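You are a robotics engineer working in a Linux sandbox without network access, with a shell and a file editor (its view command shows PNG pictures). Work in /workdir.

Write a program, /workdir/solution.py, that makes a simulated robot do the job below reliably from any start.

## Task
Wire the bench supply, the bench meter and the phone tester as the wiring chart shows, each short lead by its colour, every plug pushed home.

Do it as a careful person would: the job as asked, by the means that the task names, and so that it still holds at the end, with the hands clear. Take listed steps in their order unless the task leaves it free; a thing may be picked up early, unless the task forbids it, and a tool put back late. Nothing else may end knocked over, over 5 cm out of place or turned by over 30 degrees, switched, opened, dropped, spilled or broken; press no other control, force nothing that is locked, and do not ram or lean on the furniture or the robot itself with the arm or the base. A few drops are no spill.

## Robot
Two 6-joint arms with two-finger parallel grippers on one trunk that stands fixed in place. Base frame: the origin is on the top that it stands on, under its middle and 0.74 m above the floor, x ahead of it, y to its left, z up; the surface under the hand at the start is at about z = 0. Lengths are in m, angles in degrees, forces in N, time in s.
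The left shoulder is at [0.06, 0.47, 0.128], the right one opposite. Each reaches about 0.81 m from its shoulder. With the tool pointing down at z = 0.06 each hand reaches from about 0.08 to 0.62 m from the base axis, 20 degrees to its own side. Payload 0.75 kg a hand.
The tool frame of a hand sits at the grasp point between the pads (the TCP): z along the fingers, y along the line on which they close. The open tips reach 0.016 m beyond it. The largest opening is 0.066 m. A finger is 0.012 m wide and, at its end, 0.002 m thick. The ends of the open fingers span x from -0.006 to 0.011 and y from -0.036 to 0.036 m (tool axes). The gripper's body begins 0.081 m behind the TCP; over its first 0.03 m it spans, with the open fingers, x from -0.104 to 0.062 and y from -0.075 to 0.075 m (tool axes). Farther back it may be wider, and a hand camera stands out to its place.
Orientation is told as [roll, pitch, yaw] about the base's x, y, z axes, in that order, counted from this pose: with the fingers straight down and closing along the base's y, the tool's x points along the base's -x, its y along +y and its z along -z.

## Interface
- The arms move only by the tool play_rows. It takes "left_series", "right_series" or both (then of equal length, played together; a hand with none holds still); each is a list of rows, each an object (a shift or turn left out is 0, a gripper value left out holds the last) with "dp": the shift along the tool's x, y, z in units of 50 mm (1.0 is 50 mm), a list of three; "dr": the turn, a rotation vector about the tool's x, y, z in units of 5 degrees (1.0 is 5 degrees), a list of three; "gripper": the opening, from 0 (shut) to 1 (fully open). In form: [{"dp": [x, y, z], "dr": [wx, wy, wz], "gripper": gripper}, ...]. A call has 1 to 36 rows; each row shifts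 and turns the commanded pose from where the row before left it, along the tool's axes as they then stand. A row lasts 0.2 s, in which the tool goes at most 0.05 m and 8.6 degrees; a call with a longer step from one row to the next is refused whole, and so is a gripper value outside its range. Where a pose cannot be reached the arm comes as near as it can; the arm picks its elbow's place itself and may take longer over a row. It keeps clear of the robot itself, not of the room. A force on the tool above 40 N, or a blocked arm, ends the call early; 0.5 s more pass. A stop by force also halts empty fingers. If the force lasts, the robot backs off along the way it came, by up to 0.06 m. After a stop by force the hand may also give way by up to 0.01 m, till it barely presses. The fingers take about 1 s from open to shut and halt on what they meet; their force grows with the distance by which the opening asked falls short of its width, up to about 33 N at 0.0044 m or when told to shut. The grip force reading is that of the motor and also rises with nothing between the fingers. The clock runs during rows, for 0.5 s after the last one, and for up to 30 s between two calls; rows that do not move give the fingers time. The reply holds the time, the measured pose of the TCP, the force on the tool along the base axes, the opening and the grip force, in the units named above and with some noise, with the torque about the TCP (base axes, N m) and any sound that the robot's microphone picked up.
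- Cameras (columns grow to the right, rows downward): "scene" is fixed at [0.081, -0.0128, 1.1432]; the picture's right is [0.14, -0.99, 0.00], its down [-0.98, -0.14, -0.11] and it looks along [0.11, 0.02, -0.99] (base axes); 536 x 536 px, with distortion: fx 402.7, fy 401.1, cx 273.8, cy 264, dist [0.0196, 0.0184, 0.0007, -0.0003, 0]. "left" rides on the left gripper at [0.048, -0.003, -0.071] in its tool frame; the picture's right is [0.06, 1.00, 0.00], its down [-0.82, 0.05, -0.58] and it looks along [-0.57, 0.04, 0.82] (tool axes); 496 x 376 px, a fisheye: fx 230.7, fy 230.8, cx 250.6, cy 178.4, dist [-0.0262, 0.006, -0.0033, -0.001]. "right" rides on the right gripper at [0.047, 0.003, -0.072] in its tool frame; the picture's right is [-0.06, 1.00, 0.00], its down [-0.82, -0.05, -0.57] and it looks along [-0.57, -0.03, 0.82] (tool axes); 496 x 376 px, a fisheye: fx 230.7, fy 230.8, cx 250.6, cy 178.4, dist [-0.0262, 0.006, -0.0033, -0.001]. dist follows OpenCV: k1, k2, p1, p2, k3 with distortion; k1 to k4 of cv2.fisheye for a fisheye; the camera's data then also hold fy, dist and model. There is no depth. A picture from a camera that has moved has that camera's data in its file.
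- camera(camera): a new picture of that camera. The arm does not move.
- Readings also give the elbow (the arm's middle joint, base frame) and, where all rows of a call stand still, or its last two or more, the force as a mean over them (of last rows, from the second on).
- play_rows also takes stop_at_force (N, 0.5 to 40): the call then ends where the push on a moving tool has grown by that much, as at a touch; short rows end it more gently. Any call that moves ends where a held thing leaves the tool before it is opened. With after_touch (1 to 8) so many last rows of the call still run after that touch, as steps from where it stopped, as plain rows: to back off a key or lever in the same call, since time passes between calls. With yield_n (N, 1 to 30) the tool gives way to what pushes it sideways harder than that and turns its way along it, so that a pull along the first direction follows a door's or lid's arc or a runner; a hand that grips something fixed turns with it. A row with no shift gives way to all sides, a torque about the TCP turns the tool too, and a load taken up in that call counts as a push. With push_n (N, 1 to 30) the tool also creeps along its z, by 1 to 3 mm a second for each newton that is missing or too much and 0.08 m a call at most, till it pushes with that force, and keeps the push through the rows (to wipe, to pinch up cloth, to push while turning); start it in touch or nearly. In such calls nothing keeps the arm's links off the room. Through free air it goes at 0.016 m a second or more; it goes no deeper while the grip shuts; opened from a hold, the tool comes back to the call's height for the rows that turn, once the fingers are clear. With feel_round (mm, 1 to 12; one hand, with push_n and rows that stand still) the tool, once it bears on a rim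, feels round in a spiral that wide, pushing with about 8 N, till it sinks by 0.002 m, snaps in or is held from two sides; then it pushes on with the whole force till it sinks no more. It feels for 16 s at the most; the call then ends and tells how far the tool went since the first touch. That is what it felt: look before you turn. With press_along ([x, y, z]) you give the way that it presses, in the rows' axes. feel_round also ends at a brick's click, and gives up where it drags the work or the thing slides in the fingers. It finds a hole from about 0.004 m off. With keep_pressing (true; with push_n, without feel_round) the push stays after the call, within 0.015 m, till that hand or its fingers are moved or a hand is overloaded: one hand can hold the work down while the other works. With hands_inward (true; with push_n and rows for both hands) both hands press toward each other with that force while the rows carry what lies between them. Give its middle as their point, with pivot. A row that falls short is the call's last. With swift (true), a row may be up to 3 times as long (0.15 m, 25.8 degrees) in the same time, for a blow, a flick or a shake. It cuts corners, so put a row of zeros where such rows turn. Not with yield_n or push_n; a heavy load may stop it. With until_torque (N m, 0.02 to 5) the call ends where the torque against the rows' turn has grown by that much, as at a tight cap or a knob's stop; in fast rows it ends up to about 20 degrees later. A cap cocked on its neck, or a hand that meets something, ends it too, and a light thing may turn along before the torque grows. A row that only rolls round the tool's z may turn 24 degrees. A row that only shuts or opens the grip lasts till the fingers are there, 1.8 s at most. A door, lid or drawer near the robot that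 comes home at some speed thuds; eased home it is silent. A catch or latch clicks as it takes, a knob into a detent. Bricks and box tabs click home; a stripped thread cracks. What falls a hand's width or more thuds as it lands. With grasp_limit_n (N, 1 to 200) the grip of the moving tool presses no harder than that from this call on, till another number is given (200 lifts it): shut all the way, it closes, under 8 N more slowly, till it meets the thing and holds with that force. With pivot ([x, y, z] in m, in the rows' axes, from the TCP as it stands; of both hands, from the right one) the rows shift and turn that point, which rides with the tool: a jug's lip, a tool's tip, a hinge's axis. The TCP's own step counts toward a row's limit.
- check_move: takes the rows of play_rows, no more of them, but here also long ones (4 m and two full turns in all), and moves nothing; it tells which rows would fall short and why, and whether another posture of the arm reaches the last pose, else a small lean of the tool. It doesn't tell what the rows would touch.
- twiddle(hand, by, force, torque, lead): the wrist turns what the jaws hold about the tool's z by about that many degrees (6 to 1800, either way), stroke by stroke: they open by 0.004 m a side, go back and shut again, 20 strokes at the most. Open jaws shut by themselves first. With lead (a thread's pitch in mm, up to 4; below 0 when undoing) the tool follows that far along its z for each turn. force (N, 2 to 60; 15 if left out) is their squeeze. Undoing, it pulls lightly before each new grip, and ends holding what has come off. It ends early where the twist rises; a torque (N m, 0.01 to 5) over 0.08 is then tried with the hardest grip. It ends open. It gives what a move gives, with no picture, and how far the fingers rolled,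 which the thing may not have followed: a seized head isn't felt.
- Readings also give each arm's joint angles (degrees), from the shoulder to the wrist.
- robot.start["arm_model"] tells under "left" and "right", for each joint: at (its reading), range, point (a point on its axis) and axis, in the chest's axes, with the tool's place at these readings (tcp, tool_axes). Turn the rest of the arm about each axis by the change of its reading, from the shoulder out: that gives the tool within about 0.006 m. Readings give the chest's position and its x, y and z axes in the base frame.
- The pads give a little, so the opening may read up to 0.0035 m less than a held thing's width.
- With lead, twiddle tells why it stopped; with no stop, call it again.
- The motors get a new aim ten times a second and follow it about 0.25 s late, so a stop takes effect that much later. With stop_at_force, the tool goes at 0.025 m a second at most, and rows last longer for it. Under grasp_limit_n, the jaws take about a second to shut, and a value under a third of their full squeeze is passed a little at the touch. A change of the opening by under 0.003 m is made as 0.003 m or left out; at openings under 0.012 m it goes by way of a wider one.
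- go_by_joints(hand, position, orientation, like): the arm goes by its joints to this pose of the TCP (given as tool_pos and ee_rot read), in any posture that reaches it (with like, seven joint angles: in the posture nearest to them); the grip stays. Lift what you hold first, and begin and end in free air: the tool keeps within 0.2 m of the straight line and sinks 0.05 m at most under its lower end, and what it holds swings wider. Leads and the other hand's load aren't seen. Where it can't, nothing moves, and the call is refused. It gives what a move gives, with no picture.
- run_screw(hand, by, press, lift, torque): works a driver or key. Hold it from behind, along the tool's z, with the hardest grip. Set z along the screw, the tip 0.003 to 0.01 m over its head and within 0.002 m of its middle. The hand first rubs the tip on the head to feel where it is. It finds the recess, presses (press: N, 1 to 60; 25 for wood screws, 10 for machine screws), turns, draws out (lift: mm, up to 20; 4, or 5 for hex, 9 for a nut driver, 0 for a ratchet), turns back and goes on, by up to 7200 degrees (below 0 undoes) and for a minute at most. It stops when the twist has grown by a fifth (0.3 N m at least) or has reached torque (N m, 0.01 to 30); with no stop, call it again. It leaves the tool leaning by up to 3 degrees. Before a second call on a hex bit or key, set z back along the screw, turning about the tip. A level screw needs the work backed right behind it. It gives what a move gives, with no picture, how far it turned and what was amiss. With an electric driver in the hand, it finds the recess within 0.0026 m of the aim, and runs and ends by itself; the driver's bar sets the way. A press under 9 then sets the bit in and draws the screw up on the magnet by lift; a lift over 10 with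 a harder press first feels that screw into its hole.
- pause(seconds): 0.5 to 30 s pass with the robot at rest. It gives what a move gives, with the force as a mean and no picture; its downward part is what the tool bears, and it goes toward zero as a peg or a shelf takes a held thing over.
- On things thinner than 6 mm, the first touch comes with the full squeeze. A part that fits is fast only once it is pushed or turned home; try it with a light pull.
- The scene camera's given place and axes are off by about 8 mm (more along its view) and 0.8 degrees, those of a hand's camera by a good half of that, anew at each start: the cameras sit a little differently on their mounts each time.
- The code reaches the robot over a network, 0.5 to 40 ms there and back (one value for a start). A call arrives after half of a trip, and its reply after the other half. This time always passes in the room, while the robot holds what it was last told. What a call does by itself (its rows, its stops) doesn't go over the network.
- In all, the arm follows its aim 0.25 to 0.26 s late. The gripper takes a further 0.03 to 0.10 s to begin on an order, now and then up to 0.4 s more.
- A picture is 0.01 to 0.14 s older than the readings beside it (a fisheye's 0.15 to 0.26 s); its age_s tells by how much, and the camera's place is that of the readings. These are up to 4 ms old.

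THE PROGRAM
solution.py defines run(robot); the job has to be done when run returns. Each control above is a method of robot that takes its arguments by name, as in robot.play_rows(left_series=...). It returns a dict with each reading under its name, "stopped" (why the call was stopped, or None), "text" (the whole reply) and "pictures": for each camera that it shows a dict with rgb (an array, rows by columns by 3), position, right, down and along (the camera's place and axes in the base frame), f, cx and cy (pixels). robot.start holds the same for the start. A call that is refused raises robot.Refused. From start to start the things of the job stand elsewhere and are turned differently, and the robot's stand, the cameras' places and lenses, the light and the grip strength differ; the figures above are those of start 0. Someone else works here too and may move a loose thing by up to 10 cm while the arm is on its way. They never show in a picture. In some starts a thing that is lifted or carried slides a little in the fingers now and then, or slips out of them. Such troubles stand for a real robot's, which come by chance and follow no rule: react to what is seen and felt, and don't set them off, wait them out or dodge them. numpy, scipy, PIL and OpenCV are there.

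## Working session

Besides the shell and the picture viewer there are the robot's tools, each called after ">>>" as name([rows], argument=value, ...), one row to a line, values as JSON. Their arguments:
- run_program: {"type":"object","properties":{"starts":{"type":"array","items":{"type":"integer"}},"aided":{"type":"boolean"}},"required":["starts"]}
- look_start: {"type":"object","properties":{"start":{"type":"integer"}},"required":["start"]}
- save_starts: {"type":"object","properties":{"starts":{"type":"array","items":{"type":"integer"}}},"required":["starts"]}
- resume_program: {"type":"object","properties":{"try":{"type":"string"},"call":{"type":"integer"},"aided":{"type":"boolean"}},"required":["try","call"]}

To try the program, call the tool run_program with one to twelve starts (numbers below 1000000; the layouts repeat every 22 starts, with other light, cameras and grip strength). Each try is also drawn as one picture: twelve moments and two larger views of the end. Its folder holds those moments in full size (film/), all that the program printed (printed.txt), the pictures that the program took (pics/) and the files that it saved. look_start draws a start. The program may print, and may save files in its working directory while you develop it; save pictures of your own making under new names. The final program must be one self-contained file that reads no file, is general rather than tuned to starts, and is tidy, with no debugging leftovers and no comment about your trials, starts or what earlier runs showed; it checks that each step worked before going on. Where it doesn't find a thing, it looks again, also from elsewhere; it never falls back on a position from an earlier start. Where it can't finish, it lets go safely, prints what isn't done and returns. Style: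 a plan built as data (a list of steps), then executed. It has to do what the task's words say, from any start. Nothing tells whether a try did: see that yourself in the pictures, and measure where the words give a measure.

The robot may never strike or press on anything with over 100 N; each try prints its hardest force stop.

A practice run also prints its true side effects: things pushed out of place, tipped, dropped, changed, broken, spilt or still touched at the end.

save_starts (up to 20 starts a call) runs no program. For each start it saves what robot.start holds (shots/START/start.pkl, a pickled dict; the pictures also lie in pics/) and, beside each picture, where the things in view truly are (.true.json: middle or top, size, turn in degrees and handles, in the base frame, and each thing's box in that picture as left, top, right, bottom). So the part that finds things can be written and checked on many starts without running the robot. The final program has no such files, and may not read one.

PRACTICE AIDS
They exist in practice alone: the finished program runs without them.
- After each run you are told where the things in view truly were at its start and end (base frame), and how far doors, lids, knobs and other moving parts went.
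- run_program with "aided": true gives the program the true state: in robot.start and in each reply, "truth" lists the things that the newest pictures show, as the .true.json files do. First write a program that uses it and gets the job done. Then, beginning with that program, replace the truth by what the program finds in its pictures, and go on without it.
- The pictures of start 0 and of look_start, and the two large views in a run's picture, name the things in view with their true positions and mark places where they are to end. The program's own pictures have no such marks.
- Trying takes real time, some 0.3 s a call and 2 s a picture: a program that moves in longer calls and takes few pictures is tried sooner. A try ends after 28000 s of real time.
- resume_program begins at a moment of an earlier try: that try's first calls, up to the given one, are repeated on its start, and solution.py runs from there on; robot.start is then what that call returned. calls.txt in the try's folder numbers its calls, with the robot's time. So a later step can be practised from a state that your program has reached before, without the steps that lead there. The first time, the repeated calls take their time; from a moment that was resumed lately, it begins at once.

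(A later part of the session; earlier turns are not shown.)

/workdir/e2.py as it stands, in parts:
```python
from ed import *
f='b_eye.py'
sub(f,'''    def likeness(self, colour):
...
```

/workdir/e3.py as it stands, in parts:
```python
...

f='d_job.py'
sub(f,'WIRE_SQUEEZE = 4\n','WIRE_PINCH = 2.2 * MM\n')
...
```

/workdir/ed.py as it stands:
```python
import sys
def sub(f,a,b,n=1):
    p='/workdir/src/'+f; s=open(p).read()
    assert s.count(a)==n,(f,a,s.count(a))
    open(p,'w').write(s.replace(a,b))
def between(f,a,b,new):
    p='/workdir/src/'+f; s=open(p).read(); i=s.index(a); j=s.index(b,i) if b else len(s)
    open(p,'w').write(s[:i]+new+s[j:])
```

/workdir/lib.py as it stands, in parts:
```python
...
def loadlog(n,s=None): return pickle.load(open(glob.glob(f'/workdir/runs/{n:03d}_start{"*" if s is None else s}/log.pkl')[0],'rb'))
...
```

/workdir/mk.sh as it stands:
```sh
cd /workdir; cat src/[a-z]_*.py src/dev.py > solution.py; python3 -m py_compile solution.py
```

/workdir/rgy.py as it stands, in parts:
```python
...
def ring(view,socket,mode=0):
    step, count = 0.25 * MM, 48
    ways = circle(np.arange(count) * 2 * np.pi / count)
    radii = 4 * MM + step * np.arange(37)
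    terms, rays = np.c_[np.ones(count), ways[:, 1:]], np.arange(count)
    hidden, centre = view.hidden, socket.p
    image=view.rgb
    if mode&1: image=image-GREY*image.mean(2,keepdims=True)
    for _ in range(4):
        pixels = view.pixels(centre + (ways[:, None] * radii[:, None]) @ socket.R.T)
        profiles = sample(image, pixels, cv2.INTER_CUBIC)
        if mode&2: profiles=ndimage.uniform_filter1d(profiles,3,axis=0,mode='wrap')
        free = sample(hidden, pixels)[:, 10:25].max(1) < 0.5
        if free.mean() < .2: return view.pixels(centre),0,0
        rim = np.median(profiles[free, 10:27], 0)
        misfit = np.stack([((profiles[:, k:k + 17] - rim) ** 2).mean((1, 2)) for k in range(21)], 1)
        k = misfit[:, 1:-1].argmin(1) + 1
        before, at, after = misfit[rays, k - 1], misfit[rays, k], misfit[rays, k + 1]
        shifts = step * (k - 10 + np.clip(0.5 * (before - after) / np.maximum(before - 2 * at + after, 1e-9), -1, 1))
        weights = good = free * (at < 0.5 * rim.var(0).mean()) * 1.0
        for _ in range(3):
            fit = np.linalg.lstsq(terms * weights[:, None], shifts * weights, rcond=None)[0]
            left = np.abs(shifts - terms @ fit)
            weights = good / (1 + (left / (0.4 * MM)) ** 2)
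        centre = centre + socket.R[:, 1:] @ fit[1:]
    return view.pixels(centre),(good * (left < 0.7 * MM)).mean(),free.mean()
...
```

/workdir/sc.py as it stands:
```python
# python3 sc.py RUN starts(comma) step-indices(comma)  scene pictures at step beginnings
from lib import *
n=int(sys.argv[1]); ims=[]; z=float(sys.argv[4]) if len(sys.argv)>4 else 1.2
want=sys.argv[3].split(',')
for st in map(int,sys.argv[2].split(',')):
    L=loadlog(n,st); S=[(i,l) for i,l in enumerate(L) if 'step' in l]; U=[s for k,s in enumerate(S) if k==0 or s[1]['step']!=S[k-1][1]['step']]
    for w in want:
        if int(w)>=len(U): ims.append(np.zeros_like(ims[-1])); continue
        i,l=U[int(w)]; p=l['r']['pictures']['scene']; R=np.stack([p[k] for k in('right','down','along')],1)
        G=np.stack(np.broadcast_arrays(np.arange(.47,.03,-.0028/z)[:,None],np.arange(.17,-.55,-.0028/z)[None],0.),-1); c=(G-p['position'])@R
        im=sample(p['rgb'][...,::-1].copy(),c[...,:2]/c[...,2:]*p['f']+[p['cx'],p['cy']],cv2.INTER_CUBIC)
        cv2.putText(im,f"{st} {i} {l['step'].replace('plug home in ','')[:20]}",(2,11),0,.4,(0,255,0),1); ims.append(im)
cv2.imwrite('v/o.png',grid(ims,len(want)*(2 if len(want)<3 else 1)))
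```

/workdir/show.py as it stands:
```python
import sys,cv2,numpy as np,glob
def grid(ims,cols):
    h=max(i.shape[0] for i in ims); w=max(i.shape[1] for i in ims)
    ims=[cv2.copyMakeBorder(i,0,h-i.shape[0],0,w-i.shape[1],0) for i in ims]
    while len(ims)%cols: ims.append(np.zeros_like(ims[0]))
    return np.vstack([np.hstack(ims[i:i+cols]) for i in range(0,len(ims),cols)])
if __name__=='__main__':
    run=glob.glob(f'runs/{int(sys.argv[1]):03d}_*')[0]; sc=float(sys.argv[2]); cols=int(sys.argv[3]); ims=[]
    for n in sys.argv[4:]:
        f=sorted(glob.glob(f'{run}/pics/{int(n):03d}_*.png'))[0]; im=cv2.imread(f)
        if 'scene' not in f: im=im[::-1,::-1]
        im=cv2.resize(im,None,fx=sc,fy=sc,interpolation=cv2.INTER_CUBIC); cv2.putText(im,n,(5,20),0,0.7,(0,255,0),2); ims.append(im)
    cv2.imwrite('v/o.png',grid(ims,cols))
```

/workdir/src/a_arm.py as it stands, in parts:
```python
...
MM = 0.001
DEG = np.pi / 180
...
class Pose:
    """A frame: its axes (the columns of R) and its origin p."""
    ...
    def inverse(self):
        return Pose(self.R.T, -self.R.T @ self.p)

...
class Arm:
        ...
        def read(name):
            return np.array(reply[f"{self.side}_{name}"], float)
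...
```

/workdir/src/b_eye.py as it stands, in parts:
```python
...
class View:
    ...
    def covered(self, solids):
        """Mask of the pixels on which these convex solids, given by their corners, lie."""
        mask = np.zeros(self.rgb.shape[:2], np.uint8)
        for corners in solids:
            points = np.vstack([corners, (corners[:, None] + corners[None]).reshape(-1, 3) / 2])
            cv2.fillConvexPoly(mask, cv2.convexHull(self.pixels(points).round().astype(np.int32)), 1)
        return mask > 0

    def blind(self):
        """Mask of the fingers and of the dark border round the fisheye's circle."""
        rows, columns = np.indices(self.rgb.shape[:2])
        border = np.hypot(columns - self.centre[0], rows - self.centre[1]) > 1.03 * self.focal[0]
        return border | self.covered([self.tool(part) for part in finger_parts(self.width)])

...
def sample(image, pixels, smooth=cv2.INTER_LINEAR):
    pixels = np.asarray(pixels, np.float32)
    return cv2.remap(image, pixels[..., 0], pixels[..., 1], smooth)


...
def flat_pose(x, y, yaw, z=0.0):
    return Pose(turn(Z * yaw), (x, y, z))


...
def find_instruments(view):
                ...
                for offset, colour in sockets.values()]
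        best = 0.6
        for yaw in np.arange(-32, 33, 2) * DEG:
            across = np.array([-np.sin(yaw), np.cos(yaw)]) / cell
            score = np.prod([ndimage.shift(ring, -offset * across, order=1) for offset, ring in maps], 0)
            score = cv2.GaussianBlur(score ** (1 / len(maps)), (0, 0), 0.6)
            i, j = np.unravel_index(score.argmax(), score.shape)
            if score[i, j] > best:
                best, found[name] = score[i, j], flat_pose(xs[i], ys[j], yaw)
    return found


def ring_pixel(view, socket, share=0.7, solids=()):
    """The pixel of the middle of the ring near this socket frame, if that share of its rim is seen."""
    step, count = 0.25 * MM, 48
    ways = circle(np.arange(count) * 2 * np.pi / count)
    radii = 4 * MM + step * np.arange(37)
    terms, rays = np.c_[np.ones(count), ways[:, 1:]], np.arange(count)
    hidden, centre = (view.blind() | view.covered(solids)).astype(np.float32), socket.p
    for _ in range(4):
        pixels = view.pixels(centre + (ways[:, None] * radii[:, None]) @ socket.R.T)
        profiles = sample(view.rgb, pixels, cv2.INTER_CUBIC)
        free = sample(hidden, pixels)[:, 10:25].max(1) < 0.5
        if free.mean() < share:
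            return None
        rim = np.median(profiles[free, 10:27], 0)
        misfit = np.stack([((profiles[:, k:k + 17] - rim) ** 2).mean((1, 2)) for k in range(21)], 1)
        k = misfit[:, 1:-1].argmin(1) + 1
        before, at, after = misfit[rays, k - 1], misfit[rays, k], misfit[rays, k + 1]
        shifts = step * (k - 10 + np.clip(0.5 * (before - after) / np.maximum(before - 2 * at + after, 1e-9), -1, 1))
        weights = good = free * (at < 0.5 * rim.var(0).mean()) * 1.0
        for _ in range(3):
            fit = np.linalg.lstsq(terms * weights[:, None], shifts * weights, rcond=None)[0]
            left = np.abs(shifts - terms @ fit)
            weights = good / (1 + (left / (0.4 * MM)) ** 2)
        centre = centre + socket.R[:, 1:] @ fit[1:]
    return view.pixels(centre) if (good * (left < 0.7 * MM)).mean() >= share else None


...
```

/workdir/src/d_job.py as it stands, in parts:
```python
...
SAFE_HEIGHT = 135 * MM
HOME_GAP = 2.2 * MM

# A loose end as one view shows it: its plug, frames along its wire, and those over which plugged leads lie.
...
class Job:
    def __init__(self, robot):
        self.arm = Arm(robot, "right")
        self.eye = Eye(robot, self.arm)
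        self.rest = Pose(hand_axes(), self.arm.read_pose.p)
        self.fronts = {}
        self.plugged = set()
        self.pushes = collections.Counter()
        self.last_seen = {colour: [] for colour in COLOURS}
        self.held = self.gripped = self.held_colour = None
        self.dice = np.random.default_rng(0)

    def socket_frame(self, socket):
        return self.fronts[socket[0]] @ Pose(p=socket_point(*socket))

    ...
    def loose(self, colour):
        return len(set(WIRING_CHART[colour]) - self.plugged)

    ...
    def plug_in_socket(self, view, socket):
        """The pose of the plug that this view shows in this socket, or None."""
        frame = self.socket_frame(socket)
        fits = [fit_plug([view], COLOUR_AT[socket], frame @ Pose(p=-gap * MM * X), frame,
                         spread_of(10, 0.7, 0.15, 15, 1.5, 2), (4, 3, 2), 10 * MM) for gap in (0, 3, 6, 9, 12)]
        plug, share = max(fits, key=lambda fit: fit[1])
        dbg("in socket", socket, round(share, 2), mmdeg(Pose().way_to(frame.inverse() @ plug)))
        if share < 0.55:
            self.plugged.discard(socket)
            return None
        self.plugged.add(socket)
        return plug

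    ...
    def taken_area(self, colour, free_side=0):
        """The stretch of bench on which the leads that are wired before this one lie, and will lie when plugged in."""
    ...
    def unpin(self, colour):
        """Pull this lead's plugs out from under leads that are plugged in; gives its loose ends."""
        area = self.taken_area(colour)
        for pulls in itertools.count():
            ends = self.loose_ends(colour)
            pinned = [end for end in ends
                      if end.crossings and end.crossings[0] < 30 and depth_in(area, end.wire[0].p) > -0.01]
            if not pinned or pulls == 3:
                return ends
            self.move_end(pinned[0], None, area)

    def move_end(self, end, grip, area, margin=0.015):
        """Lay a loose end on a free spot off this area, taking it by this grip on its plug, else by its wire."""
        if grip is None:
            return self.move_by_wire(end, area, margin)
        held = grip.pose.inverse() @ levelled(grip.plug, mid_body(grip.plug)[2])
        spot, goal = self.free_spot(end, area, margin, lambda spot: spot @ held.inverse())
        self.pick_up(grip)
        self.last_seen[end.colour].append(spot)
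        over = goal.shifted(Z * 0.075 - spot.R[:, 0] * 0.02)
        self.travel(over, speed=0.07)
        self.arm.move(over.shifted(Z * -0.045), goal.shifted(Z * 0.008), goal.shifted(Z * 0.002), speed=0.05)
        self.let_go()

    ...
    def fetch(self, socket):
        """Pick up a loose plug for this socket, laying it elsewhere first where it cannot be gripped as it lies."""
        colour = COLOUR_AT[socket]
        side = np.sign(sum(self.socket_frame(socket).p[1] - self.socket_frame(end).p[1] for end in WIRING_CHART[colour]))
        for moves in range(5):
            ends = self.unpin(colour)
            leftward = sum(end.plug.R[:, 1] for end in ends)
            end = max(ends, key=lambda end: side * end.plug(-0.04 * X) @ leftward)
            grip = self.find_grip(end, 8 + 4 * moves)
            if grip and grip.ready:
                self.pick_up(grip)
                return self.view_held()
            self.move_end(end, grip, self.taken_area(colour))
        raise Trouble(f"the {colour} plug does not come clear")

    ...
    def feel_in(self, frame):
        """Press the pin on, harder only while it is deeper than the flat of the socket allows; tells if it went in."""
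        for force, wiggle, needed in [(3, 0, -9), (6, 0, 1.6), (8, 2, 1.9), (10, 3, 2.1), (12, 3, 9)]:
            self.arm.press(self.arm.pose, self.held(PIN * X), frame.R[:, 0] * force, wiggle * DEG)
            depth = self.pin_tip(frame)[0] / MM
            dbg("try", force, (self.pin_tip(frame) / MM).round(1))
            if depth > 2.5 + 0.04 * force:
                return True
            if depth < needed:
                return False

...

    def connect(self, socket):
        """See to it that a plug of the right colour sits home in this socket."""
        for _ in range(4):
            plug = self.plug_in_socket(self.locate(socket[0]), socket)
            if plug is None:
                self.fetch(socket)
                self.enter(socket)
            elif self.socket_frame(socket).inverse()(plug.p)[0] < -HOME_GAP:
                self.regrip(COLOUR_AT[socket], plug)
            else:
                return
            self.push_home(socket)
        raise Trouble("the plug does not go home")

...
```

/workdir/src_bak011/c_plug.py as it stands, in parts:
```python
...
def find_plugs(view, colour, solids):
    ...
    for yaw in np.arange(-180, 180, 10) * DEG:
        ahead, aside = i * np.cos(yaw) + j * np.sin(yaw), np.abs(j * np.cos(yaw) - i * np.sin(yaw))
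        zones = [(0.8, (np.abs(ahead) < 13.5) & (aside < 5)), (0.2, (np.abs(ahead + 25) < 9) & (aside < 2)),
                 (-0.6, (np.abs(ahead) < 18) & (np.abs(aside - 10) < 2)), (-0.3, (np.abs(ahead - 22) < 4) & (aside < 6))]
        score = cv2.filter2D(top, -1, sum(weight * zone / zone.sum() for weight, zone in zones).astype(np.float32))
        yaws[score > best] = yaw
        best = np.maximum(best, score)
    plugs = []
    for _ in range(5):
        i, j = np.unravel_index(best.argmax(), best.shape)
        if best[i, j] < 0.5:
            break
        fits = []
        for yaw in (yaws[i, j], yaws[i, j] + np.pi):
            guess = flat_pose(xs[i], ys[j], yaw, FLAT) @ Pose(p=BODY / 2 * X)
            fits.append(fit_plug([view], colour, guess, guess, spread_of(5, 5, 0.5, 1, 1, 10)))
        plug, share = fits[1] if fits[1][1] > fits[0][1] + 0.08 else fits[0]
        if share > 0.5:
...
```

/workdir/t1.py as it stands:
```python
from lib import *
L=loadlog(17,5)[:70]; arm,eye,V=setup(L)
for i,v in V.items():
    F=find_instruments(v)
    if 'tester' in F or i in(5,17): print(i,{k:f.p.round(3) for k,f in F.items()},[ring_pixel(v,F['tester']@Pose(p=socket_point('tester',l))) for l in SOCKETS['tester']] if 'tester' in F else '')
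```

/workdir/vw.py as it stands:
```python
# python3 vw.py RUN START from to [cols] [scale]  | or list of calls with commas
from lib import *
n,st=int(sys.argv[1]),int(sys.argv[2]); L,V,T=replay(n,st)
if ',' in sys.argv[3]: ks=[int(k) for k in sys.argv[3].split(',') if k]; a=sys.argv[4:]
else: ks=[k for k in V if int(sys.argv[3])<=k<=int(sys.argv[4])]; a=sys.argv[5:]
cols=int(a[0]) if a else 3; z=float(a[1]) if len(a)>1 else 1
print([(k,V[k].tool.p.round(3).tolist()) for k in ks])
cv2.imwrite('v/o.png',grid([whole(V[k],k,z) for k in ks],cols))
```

```bash
cd /workdir && python3 - <<'E'
from ed import *
f='b_eye.py'
sub(f,'''def ring_pixel(view, socket, share=0.7, solids=()):
    """The pixel of the middle of the ring near this socket frame, if that share of its rim is seen."""
''','''def ring_pixel(view, socket, share=0.7, solids=()):
    """The pixel of the middle of the ring near this socket frame, if that share of its rim is seen."""
    hidden = (view.blind() | view.covered(solids)).astype(np.float32)
    vivid = view.rgb - 0.6 * view.rgb.mean(2, keepdims=True)
    for shift in (0 * Y, Y, -Y, Z, -Z):
        pixel = fit_ring(view, vivid, hidden, socket @ Pose(p=3 * MM * shift), share)
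        if pixel is not None:
            return pixel
    return None


def fit_ring(view, image, hidden, socket, share):
    """Shift a circle, beginning at this socket frame, till the rim looks the same all round; gives its middle."""
''')
sub(f,"    hidden, centre = (view.blind() | view.covered(solids)).astype(np.float32), socket.p\n","    centre = socket.p\n")
sub(f,"profiles = sample(view.rgb, pixels, cv2.INTER_CUBIC)","profiles = sample(image, pixels, cv2.INTER_CUBIC)")
sub(f,"""                best, found[name] = score[i, j], flat_pose(xs[i], ys[j], yaw)
    return found
""","""                best, found[name] = score[i, j], flat_pose(xs[i], ys[j], yaw)
    # The meter's two rings look like the first two of a row of three.
    if "meter" in found and sum(np.linalg.norm(front.p - found["meter"].p) < 0.04 for front in found.values()) > 1:
        del found["meter"]
    return found
""")
E
python3 t1.py; python3 sc.py 17 85,81 9,10,11,12,13,14 1.1;  awk '$1>=900 && $1<=1020' runs/017_start85/out.txt | sed "s/('err'.*//" | grep -v push| cut -c1-110 | tr '\n' ';'; echo;  awk '$1>=849 && $1<=975' runs/017_start8/out.txt | sed "s/('err'.*//" | tail -28 | cut -c1-110 | tr '\n' ';'
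```

```text
5 {'tester': array([ 0.417, -0.306,  0.   ])} [array([292.43152341, 196.66163394]), array([259.70959551, 200.45866698]), array([226.7788301 , 204.49300052])]
17 {'tester': array([ 0.424, -0.306,  0.   ])} [array([229.09348395, 204.52016138]), array([197.90386813, 207.48011114]), None]
29 {'tester': array([ 0.416, -0.306,  0.   ])} [array([292.86402237, 195.38601121]), array([259.91735918, 199.2505498 ]), array([227.13370117, 203.31152946])]
38 {'tester': array([ 0.429, -0.301,  0.   ])} [array([293.95495073, 235.34647706]), array([267.06422767, 238.58419603]), array([240.14337431, 241.58757034])]
47 {'tester': array([ 0.416, -0.303,  0.   ])} [array([341.36399603, 225.64290632]), array([316.69884593, 229.68348891]), array([290.67794633, 233.72277407])]
50 {'supply': array([ 0.419, -0.16 ,  0.   ]), 'tester': array([ 0.437, -0.303,  0.   ])} [array([240.68061574, 240.71503561]), array([214.57642603, 242.42167694]), array([189.66837551, 244.08411889])]
59 {'tester': array([ 0.429, -0.3  ,  0.   ])} [array([292.82257532, 234.90662303]), array([266.09569655, 237.78297113]), array([239.23441467, 240.77145507])]
900 == yellow plug home in meter COM;903 front meter [459.9 -28.7] -4.6 ('true', [0.456, -0.038], -6.0);903 in socket ('meter', 'COM') 0.0 [0. 0. 0. 0. 0. 0.];906 search yellow [([0.289, 0.037], 77)];909 wire yellow 35 [2, 3, 26, 27] ;909 pull yellow 33 124 False;912 spot yellow [0.289 0.037] 77 to [0.29 -0.435] -80;919 grasp [0.3 0.5 0.6 0.2 -0.2 0.1];920 width 0.0019;929 search yellow [([0.314, -0.276], -13)];932 wire yellow 39 [] ;935 pull yellow 9 36 False;938 spot yellow [0.314 -0.276] -13 to [0.338 -0.435] -80;948 grasp [1.7 1.2 3.7 0.6 -0.7 0.2];949 width 0.003;958 search yellow [([0.355, -0.388], -62), ([0.316, -0.335], 135)];961 wire yellow 39 []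 ;967 examine yellow 2 0.71 [353.8 -388.1 6.7 16.5 6.5 -54.4] ;967 grips 0 0.0;973 grasp [-0.2 0.4 -0. 1.1 0.6 0.];976 held 0.64 [1.9 -0.4 -0.4 0.6 2.1 0.6] ;979 held 0.69 [2.2 -0.5 -0.2 0.5 1.1 0.8] ;979 ring [-1.3 -0.5 0.];981 probe [4.1 2.9 1.7] [-4. -10. 1.];982 probe [5.2 4. 1.6] [-9. -13. 2.];983 probe [5.4 5.3 0.9] [-10. -13. 1.];984 probe [5.5 5.9 1.] [-13. -14. 1.];986 held 0.65 [2.2 -0.5 -0.2 0.3 1.3 1.] ;986 ring [0. -0.3 -3.1];989 settled [-2.3 -0. 0.4];994 touch [0.2 1. -0.1];995 try 3 [2.4 0.6 2.1];996 try 6 [3.3 0.7 2.1];
893 push 20.7 2.0 [-4.7 -0.9 1.6 -0.2 0.6 3.] [-30. -5. -4.];894 push 21.3 0.0 [-4.6 -0.9 1.6 -0.3 0.7 3.] [-36. -8. -2.];895 push 19.8 2.0 [-4.3 -0.7 1.7 -0.2 0.7 2.8] [-29. -5. -1.];896 push 21.5 2.5 [-3.4 -0.4 1.6 -0.3 0.7 3.1] [-30. -4. -3.];897 push 22.0 0.0 [-3.5 -0.4 1.6 -0.3 0.7 3.1] [-33. -6. -3.];898 push 21.4 2.0 [-2.5 -0.3 1.7 -0.2 0.6 2.7] [-29. -4. -4.];899 push 22.3 0.0 [-2.4 -0.3 1.8 -0.2 0.7 2.7] [-32. -5. -6.];900 push 22.1 2.0 [-0.7 -0. 2.1 -0.2 0.5 3.] [-29. -4. -7.];907 front supply [452.7 -165.7] 0.3 ('true', [0.462, -0.169], 0.0);907 in socket ('supply', 'ID') 1.0 [-1.5 -0.7 -0. -1.3 0.1 0.5];908 == yellow plug home in tester +;911 front tester [453.3 -303.2] 0.6 ('true', [0.461, -0.307], 1.0);911 in socket ('tester', '+') 0.0 [0. 0. 0. 0. 0. 0.];914 search yellow [([0.208, 0.115], 65)];917 wire yellow 39 [] ;920 search yellow [([0.333, -0.029], 32), ([0.208, 0.115], 65)];923 wire yellow 39 [23, 24] ;923 pull yellow 29 112 False;926 spot yellow [0.333 -0.029] 32 to [0.313 0.027] 20;939 grasp [0.5 -1.9 0.7 1.6 -0.4 0.];940 width 0.0021;949 search yellow [([0.315, 0.01], 14), ([0.177, 0.04], 113)];952 wire yellow 39 [] ;955 wire yellow 39 [] ;961 examine yellow 2 0.99 [314.3 9.4 5.6 1.8 1.1 13.2] ;961 grips 0 0.0;972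 grasp [0.4 -0.8 0.1 1.2 0.2 0.3];975 held 0.94 [-1.1 0.1 -0.2 0. 1. -0.2] ;
```

View /workdir/v/o.png

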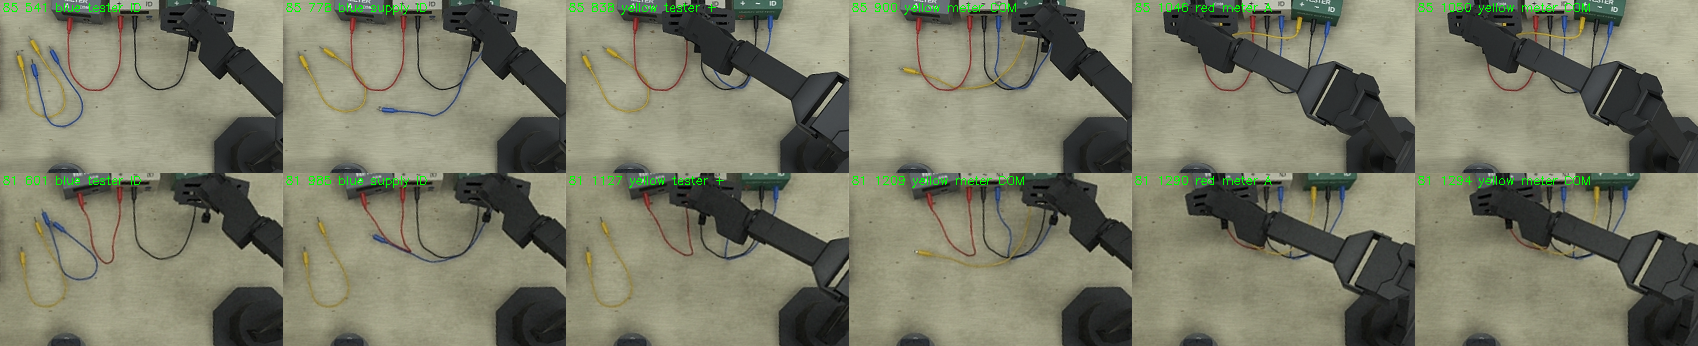

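```bash
cd /workdir && python3 - <<'E'
from lib import *
import re
L=loadlog(17,8); print([(i,l['r']['heard']) for i,l in enumerate(L) if l['r'].get('heard')])
xs=[]
for f in glob.glob('runs/01[457]_*/out.txt'):
    T=open(f).read().splitlines()
    for l in T:
        if 'in socket' in l:
            n=[float(x) for x in re.findall(r'-?\d+\.?\d*',l)]
            if n[1]>0.2: xs.append((n[2],n[1],f[5:16],int(n[0])))
xs.sort(); print(len(xs),xs[:14],np.percentile([x[0] for x in xs],[5,25,50,75,95,100])); print(sorted(xs,key=lambda x:x[1])[:12])
E
python3 vw.py 17 85 909,929,932,958,976,979 3 0.85
```

```text
[(295, 'snap'), (389, 'snap'), (468, 'snap'), (617, 'snap'), (767, 'snap'), (1071, 'snap'), (1151, 'snap')]
389 [(-10.2, 1.0, '015_start79', 541), (-8.2, 1.0, '017_start81', 947), (-7.4, 0.97, '017_start75', 244), (-7.4, 1.0, '014_start17', 259), (-7.1, 1.0, '014_start8/', 1100), (-6.5, 1.0, '015_start75', 242), (-6.1, 1.0, '017_start85', 759), (-6.0, 1.0, '017_start8/', 1049), (-5.6, 0.97, '014_start6/', 468), (-5.6, 0.97, '017_start81', 574), (-5.3, 1.0, '014_start8/', 599), (-5.2, 1.0, '014_start8/', 647), (-5.2, 1.0, '015_start86', 610), (-4.8, 1.0, '017_start85', 1025)] [-1.56 -0.7  -0.5  -0.2   0.2   0.7 ]
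[(-0.3, 0.79, '015_start86', 1211), (-0.7, 0.8, '017_start81', 1317), (-0.7, 0.82, '017_start75', 464), (-0.9, 0.84, '017_start75', 760), (-0.7, 0.85, '015_start79', 814), (-0.9, 0.86, '015_start81', 815), (-0.5, 0.86, '015_start71', 889), (-0.5, 0.86, '015_start77', 459), (-1.0, 0.87, '017_start85', 1073), (-1.0, 0.88, '015_start75', 800), (-0.8, 0.88, '014_start12', 745), (-0.8, 0.88, '014_start6/', 493)]
[(909, [0.269, -0.052, 0.16]), (929, [0.268, -0.421, 0.155]), (932, [0.228, -0.253, 0.159]), (958, [0.317, -0.422, 0.156]), (976, [0.329, -0.355, 0.08]), (979, [0.353, -0.04, 0.044])]
```

View /workdir/v/o.png

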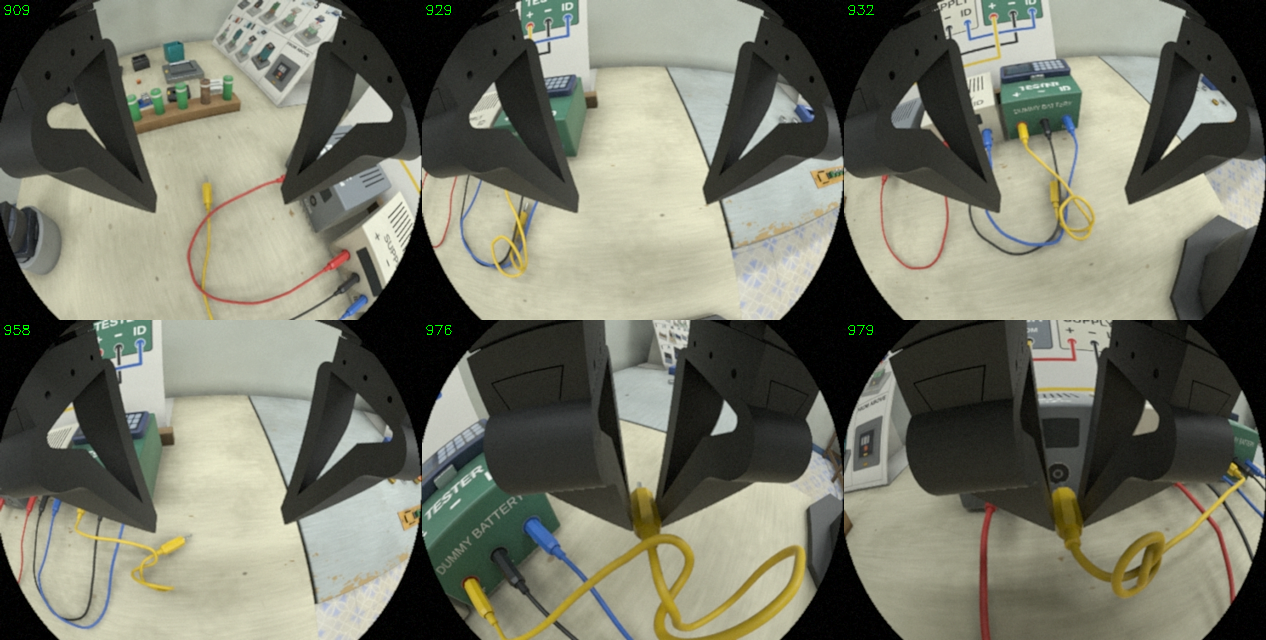

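```bash
cd /workdir && python3 - <<'E'
import re,glob
xs=[]
for f in glob.glob('runs/01[1-7]_*/out.txt'):
    for l in open(f):
        if 'in socket' in l:
            n=[float(x) for x in re.findall(r'-?\d+\.?\d*',l)]
            if n[1]>0.2 and -4.8<n[2]<-1: xs.append((n[2],f[5:16].replace('_start',':'),''.join(l.split("'")[1:4:2])))
print(sorted(xs))
E
python3 - <<'E'
from ed import *
f='d_job.py'
sub(f,"""            self.move_end(pinned[0], None, area)
""","""            self.free_end(pinned[0], None)

    def free_end(self, end, grip):
        \"\"\"Lay a loose end off the plugged leads; one that a socket holds back stays near, lest its wire coil up.\"\"\"
        self.move_end(end, grip, self.taken_area(end.colour), 0.015 if self.loose(end.colour) == 2 else -np.inf)
""")
sub(f,"def move_end(self, end, grip, area, margin=0.015):","def move_end(self, end, grip, area, margin):")
sub(f,"self.move_end(end, grip, self.taken_area(colour))","self.free_end(end, grip)")
E
sed -n '/def push_home/,/def regrip/p' src/d_job.py; grep -n "heard" src/*.py
```

```text
[(-4.7, '017:8/', 'meterA'), (-3.8, '014:5/', 'meterCOM'), (-3.5, '013:17', 'meterA'), (-2.8, '014:8/', 'tester+'), (-2.6, '017:81', 'supplyID'), (-1.9, '017:81', 'supplyID'), (-1.6, '012:17', 'tester-'), (-1.6, '017:8/', 'supplyID'), (-1.5, '012:6/', 'testerID'), (-1.5, '015:86', 'testerID'), (-1.5, '017:8/', 'supplyID'), (-1.5, '017:81', 'supplyID'), (-1.4, '017:75', 'testerID'), (-1.4, '017:85', 'tester+'), (-1.3, '017:75', 'testerID'), (-1.3, '017:81', 'testerID'), (-1.2, '012:17', 'supply+'), (-1.2, '012:7/', 'testerID'), (-1.2, '013:16', 'testerID'), (-1.2, '014:12', 'testerID'), (-1.2, '014:6/', 'testerID'), (-1.2, '015:74', 'testerID'), (-1.2, '017:6/', 'testerID'), (-1.2, '017:8/', 'testerID'), (-1.1, '012:6/',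 'tester-'), (-1.1, '013:3/', 'supply+'), (-1.1, '014:12', 'supply+'), (-1.1, '014:14', 'testerID'), (-1.1, '015:81', 'testerID'), (-1.1, '017:85', 'tester-'), (-1.1, '017:85', 'testerID'), (-1.1, '017:85', 'testerID')]
    def push_home(self, socket):
        """Push straight, ever harder and at last with a wiggle, till the plug snaps in; the case may slide to its rail."""
        line = levelled(self.arm.pose @ self.held, self.arm.pose(self.held(PIN * X))[2])
        force, spare, stalls, strained = 5.0, np.inf, 0, 0
        self.plugged.add(socket)
        self.pushes[socket] += 1
        for _ in range(70):
            before = self.arm.pose(self.held.p)
            wiggle = min(1.5 + 0.5 * stalls, 3) * DEG if stalls and (force > 13 or spare < 1) else 0
            self.arm.press(line @ self.held.inverse(), self.held(PIN / 2 * X), line.R[:, 0] * force, wiggle)
            plug = self.arm.pose @ self.held
            way = Pose().way_to(line.inverse() @ plug)
            dbg("push", round(force, 1), round(wiggle / DEG, 1), mmdeg(Pose().way_to(self.socket_frame(socket).inverse() @ plug)), (self.arm.force @ line.R).round(), self.arm.heard)
            line = line @ flat_pose(way[0], 0.4 * way[1], 0.8 * (way[5] - np.clip(way[5], -0.5 * DEG, 0.3 * DEG)))
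            advance = (plug.p - before) @ line.R[:, 0]
            stalls = stalls + 1 if advance < 0.5 * MM and (stalls or force > 11 or spare < 1) else 0
            strained += force > 19
            if "snap" in self.arm.heard or stalls > 10 or strained > 8:
                break
            # The force reading includes the joints' friction, and has to stay under the arm's own stop.
            highest = min(31.5 + 0.7 * stalls, 34 + self.pushes[socket], 38)
            spare = 0.5 * (highest - np.linalg.norm(self.arm.force))
            force = np.clip(force + np.clip(min(2 - advance / MM, spare), -1.5, 2), 4, 26)
        self.arm.press(line @ self.held.inverse(), self.held.p, line.R[:, 0] * force)
        plug = self.arm.pose @ self.held
        self.fronts[socket[0]] = levelled(plug, SOCKET_HEIGHT) @ Pose(p=-socket_point(*socket))
        self.let_go()

    def regrip(self, colour, plug):
src/a_arm.py:145:        self.heard = str(reply.get("heard") or "")
src/d_job.py:618:            dbg("push", round(force, 1), round(wiggle / DEG, 1), mmdeg(Pose().way_to(self.socket_frame(socket).inverse() @ plug)), (self.arm.force @ line.R).round(), self.arm.heard)
src/d_job.py:623:            if "snap" in self.arm.heard or stalls > 10 or strained > 8:
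src/dev.py:13:            if r.get('heard') not in (None,'snap'): dbg('HEARD',r['heard'])
```

```bash
cd /workdir && awk '$1>=1040 && $1<=1127' runs/017_start81/out.txt | cut -c1-100 | tr '\n' ';' | cut -c1-3500; python3 - <<'E'
from lib import *
for st in (81,8,75,85,5,6):
    L=loadlog(17,st); out={}
    for i,l in list(enumerate(L))[-45:]:
        T=l['r'].get('truth') or []
        for u in T:
            if 'test plug' in u['name']:
                for b in T:
                    if b['name'] in('bench supply','bench meter','phone tester'):
                        d=flat_pose(*b['centre'][:2],(b['yaw']+90)*DEG).inverse()(u['centre'])
                        if abs(d[1])<.05: out[b['name'].split()[1][0]+u['name'][:3]]=round(float(d[0]/MM),1)
    print(st,out)
E
```

```text
1041 grasp [0.6 -0.2 -0.3 0.5 -0.9 -0.6];1044 held 0.63 [1.2 0.2 0.5 -0.2 -2. -0.2] ('err', ([8.1, 1.8, -1.9]), -206, 2);1050 held 0.63 [1.4 0.3 0.6 -0.3 -2.3 0.2] ('err', ([9. , 0.6, -1.]), -183, 1);1050 ring [0.3 -0.2 0.];1052 probe [-6.2 6.1 -1.2] [-2. -3. 1.];1053 probe [-4.4 6. -0.3] [-1. -0. 1.];1054 probe [-4.2 6.1 -0.2] [-5. -5. 1.];1055 probe [-2.5 4.9 0.2] [-6. -6. -1.];1056 probe [-2.2 5.1 0.3] [-4. -5. 0.];1057 probe [-0.1 4.8 1.3] [-7. -6. 0.];1058 probe [0.2 4.9 1.2] [-5. -6. 1.];1059 probe [1.4 5.2 1.9] [-7. -6. -0.];1060 probe [1.4 5.2 1.9] [-6. -5. 2.];1061 probe [1.5 5.6 1.7] [-9. -6. 1.];1066 held 0.68 [1.3 0.4 0.6 -0.5 -2. 0.4] ('err', ([8.9, 0.9, -1.7]), -182, 1);1066 ring [0. -0.3 -1.];1072 settled [-1.6 -0.2 0.4];1077 touch [1.1 0.8 0.1];1078 try 3 [1.3 0.7 0.3];1079 try 6 [2.3 0.7 0.7];1080 try 8 [4. 0.4 1.4];1081 push 5.0 0.0 [-11. 0.4 0.2 0.1 -0.6 -2.1] [-7. -6. -2.];1082 push 7.0 0.0 [-11. 0.4 0.3 -0.1 -0.4 -1.9] [-8. -5. -3.];1083 push 9.0 0.0 [-10.9 0.5 0.3 -0. -0.4 -1.9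] [-11. -7. -3.];1084 push 10.8 0.0 [-10.4 0.6 0.4 0.1 -0.2 -2.] [-13. -6. -4.];1085 push 12.4 0.0 [-9.6 0.6 0.3 0.1 -0.2 -2.] [-12. -4. -3.];1086 push 13.6 0.0 [-9. 0.6 0.4 0.1 -0.2 -2.] [-15. -6. -3.];1087 push 14.9 0.0 [-6.2 -0.2 1.4 0. -0.6 -2.2] [-12. -4. -3.];1088 push 14.1 0.0 [-5.8 -0. 1.3 0. -0.7 -2.2] [-14. -6. -3.];1089 push 15.7 2.0 [-5.1 -0.3 1.3 -0.3 -0.3 -1.6] [-20. -8. -2.];1090 push 17.0 0.0 [-5.1 -0.3 1.4 -0.3 -0.2 -1.7] [-22. -9. -0.];1091 push 19.0 2.0 [-4.6 -0.1 1.3 -0.2 -0.2 -2.] [-24. -7. -0.];1092 push 20.5 2.5 [-3.1 -0.3 1.1 -0.1 -0.4 -2.] [-23. -5. -1.];1093 push 21.0 0.0 [-2.8 -0.2 1.1 -0.1 -0.4 -2.1] [-26. -9. -2.];1094 push 22.6 2.0 [-1.5 -0.6 1.3 -0.2 -0.3 -1.8] [-26. -9. -3.];1095 push 23.4 0.0 [-1.1 -0.5 1.5 -0.1 -0.3 -1.9] [-28. -8. -2.];1096 push 24.9 2.0 [2.2 -0.6 2.2 -0.3 -0.7 -1.6] [-23. -4. -1.];1097 push 23.6 0.0 [2.5 -0.5 2.3 -0.3 -0.7 -1.6] [-25. -6. -1.];1098 push 25.3 2.0 [7.4 -0.6 2.6 -0.1 -0.9 -1.5] [-22. -4. -5.];1099 push 23.8 0.0 [7.3 -0.5 2.6 -0.2 -0.6 -1.5] [-31. -10. -1.];1100 push 23.4 2.0 [7.5 -0.4 2.5 -0.5 -0.3 -1.2] [-30. -7. 4.];1107 front supply [469.9 -169.5] 0.0 ('true', [0.462, -0.17], 0.0);1107 in socket ('supply', 'ID') 0.97 [-2.6 -0.4 0. -0.9 -0.1 -0.9];1115 grasp [-0.2 -0.4 -0.2 -0.3 -0.9 -0.7];1117 push 5.0 0.0 [-2.6 -0.1 0.1 -0.2 -0.1 -1.5] [-7. -2. 2.];1118 push 7.0 0.0 [-2.6 0. 0. -0.2 -0.1 -1.3] [-10. -3. 2.];1119 push 9.0 0.0 [-2.3 0.1 0.1 -0.1 -0.1 -1.5] [-9. -2. 2.] snap;1126 front supply [469.8 -169.7] -0.2 ('true', [0.462, -0.17], 0.0);1126 in socket ('supply', 'ID') 1.0 [-1.5 -0.6 0. -4.7 -0.1 -1.1];1127 == yellow plug home in tester +;
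81 {'myel': -67.0, 'tyel': -66.0, 'sblu': -68.0, 'tblu': -67.0, 'mred': -67.4, 'sred': -67.0, 'sbla': -67.0, 'tbla': -66.0}
8 {'myel': -66.8, 'sblu': -68.0, 'mred': -66.4, 'sred': -67.0, 'sbla': -67.0, 'tyel': -66.4, 'tblu': -66.6, 'tbla': -67.0}
75 {'myel': -67.0, 'sblu': -67.0, 'mred': -67.0, 'sred': -67.0, 'sbla': -67.0, 'tyel': -67.0, 'tblu': -67.0, 'tbla': -67.0}
85 {'myel': -67.0, 'tyel': -67.1, 'sblu': -67.0, 'tblu': -65.8, 'mred': -67.0, 'sred': -67.0, 'sbla': -67.0, 'tbla': -66.9}
5 {'myel': -67.0, 'sblu': -67.0, 'mred': -67.0, 'sred': -67.0, 'sbla': -67.0, 'tyel': -67.0, 'tblu': -67.0, 'tbla': -67.0}
6 {'myel': -67.0, 'sblu': -67.0, 'mred': -67.0, 'sred': -67.0, 'sbla': -67.0, 'tyel': -67.0, 'tblu': -67.0, 'tbla': -67.0}
```

```bash
cd /workdir && python3 - <<'E'
from ed import *
f='d_job.py'
sub(f,"HOME_GAP = 2.2 * MM\n","")
sub(f,"""        self.pushes = collections.Counter()
""","""        self.snapped = set()
        self.pushes, self.doubts = collections.Counter(), collections.Counter()
""")
sub(f,"""            if "snap" in self.arm.heard or stalls > 10 or strained > 8:
                break
""","""            if "snap" in self.arm.heard:
                self.snapped.add(socket)
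                patience, stalls, strained = 1, 0, 4
            if stalls > patience or strained > 8:
                break
""")
sub(f,"force, spare, stalls, strained = 5.0, np.inf, 0, 0","force, spare, patience, stalls, strained = 5.0, np.inf, 10, 0, 0")
sub(f,"till the plug snaps in; the case may slide to its rail.","till the plug has snapped in and goes no further.")
sub(f,"""            elif self.socket_frame(socket).inverse()(plug.p)[0] < -HOME_GAP:
""","""            elif self.needs_push(socket, plug):
""")
sub(f,"""    def connect(self, socket):
""","""    def needs_push(self, socket, plug):
        \"\"\"Whether this plug stands out of its socket; a hair's gap or an unheard snap earns it a push to make sure.\"\"\"
        gap = -self.socket_frame(socket).inverse()(plug.p)[0]
        if gap > 2 * MM:
            return True
        if self.doubts[socket] < int(gap > 1.2 * MM) + int(socket not in self.snapped):
            self.doubts[socket] += 1
            return True
        return False

    def connect(self, socket):
""")
sub(f,"""            self.plugged.discard(socket)
""","""            self.plugged.discard(socket)
            self.snapped.discard(socket)
""")
sub(f,"for _ in range(4):\n            plug = self.plug_in_socket","for _ in range(5):\n            plug = self.plug_in_socket")
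sub(f,"[(3, 0, -9), (6, 0, 1.6), (8, 2, 1.9), (10, 3, 2.1), (12, 3, 9)]","[(3, 0, -9), (6, 0, 1.2), (8, 2, 1.6), (10, 3, 2.0), (12, 3, 9)]")
E
sh mk.sh; python3 -c "import ast;ast.parse(open('solution.py').read())"; awk '$1>=736 && $1<=752' runs/017_start85/out.txt | cut -c1-100
```

```text
736 push 18.1 2.0 [-2.5 0.7 -1.4 -0.1 0.4 -0.2] [-33. -3. 3.]
737 push 17.3 0.0 [-2.4 0.7 -1.4 -0.1 0.4 -0.3] [-31. -2. 5.]
738 push 17.9 2.0 [-1.6 0.6 -1.3 -0. 0.4 -0.6] [-29. -2. 2.]
739 push 19.0 0.0 [-1.6 0.6 -1.3 -0.1 0.4 -0.6] [-34. -4. 3.]
740 push 18.0 2.0 [-1.1 0.7 -1.1 -0.1 0.4 -0.3] [-30. -1. 7.]
741 push 18.2 0.0 [-1. 0.7 -1.1 -0.1 0.4 -0.3] [-30. -1. 5.]
742 push 18.9 2.0 [-0.2 0.6 -0.8 -0.1 0.3 -0.3] [-33. -3. 4.]
743 push 17.8 0.0 [0. 0.6 -0.9 -0.1 0.3 -0.4] [-31. -2. 7.]
744 push 18.1 2.0 [0.5 0.5 -0.9 -0.1 0.5 -0.3] [-30. -1. 6.]
745 push 18.7 0.0 [0.7 0.5 -0.8 -0.1 0.4 -0.3] [-33. -2. 6.]
746 push 17.8 2.0 [1.2 0.4 -0.9 -0.2 0.4 -0.4] [-30. -1. 6.]
747 push 18.8 2.5 [1.9 0.5 -0.5 -0.1 0.3 -0.4] [-30. -2. 5.]
748 push 19.5 0.0 [2.1 0.6 -0.6 -0.1 0.3 -0.4] [-34. -4. 3.]
749 push 18.3 2.0 [2.9 0.5 -0.5 -0.1 0.3 -0.4] [-31. -2. 8.]
750 push 18.2 0.0 [3. 0.5 -0.6 -0.1 0.3 -0.4] [-38. -5. 9.]
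751 TROUBLE stopped in row 5 (right hand): the force on the tool passed its limit at 40 N (the readi
```

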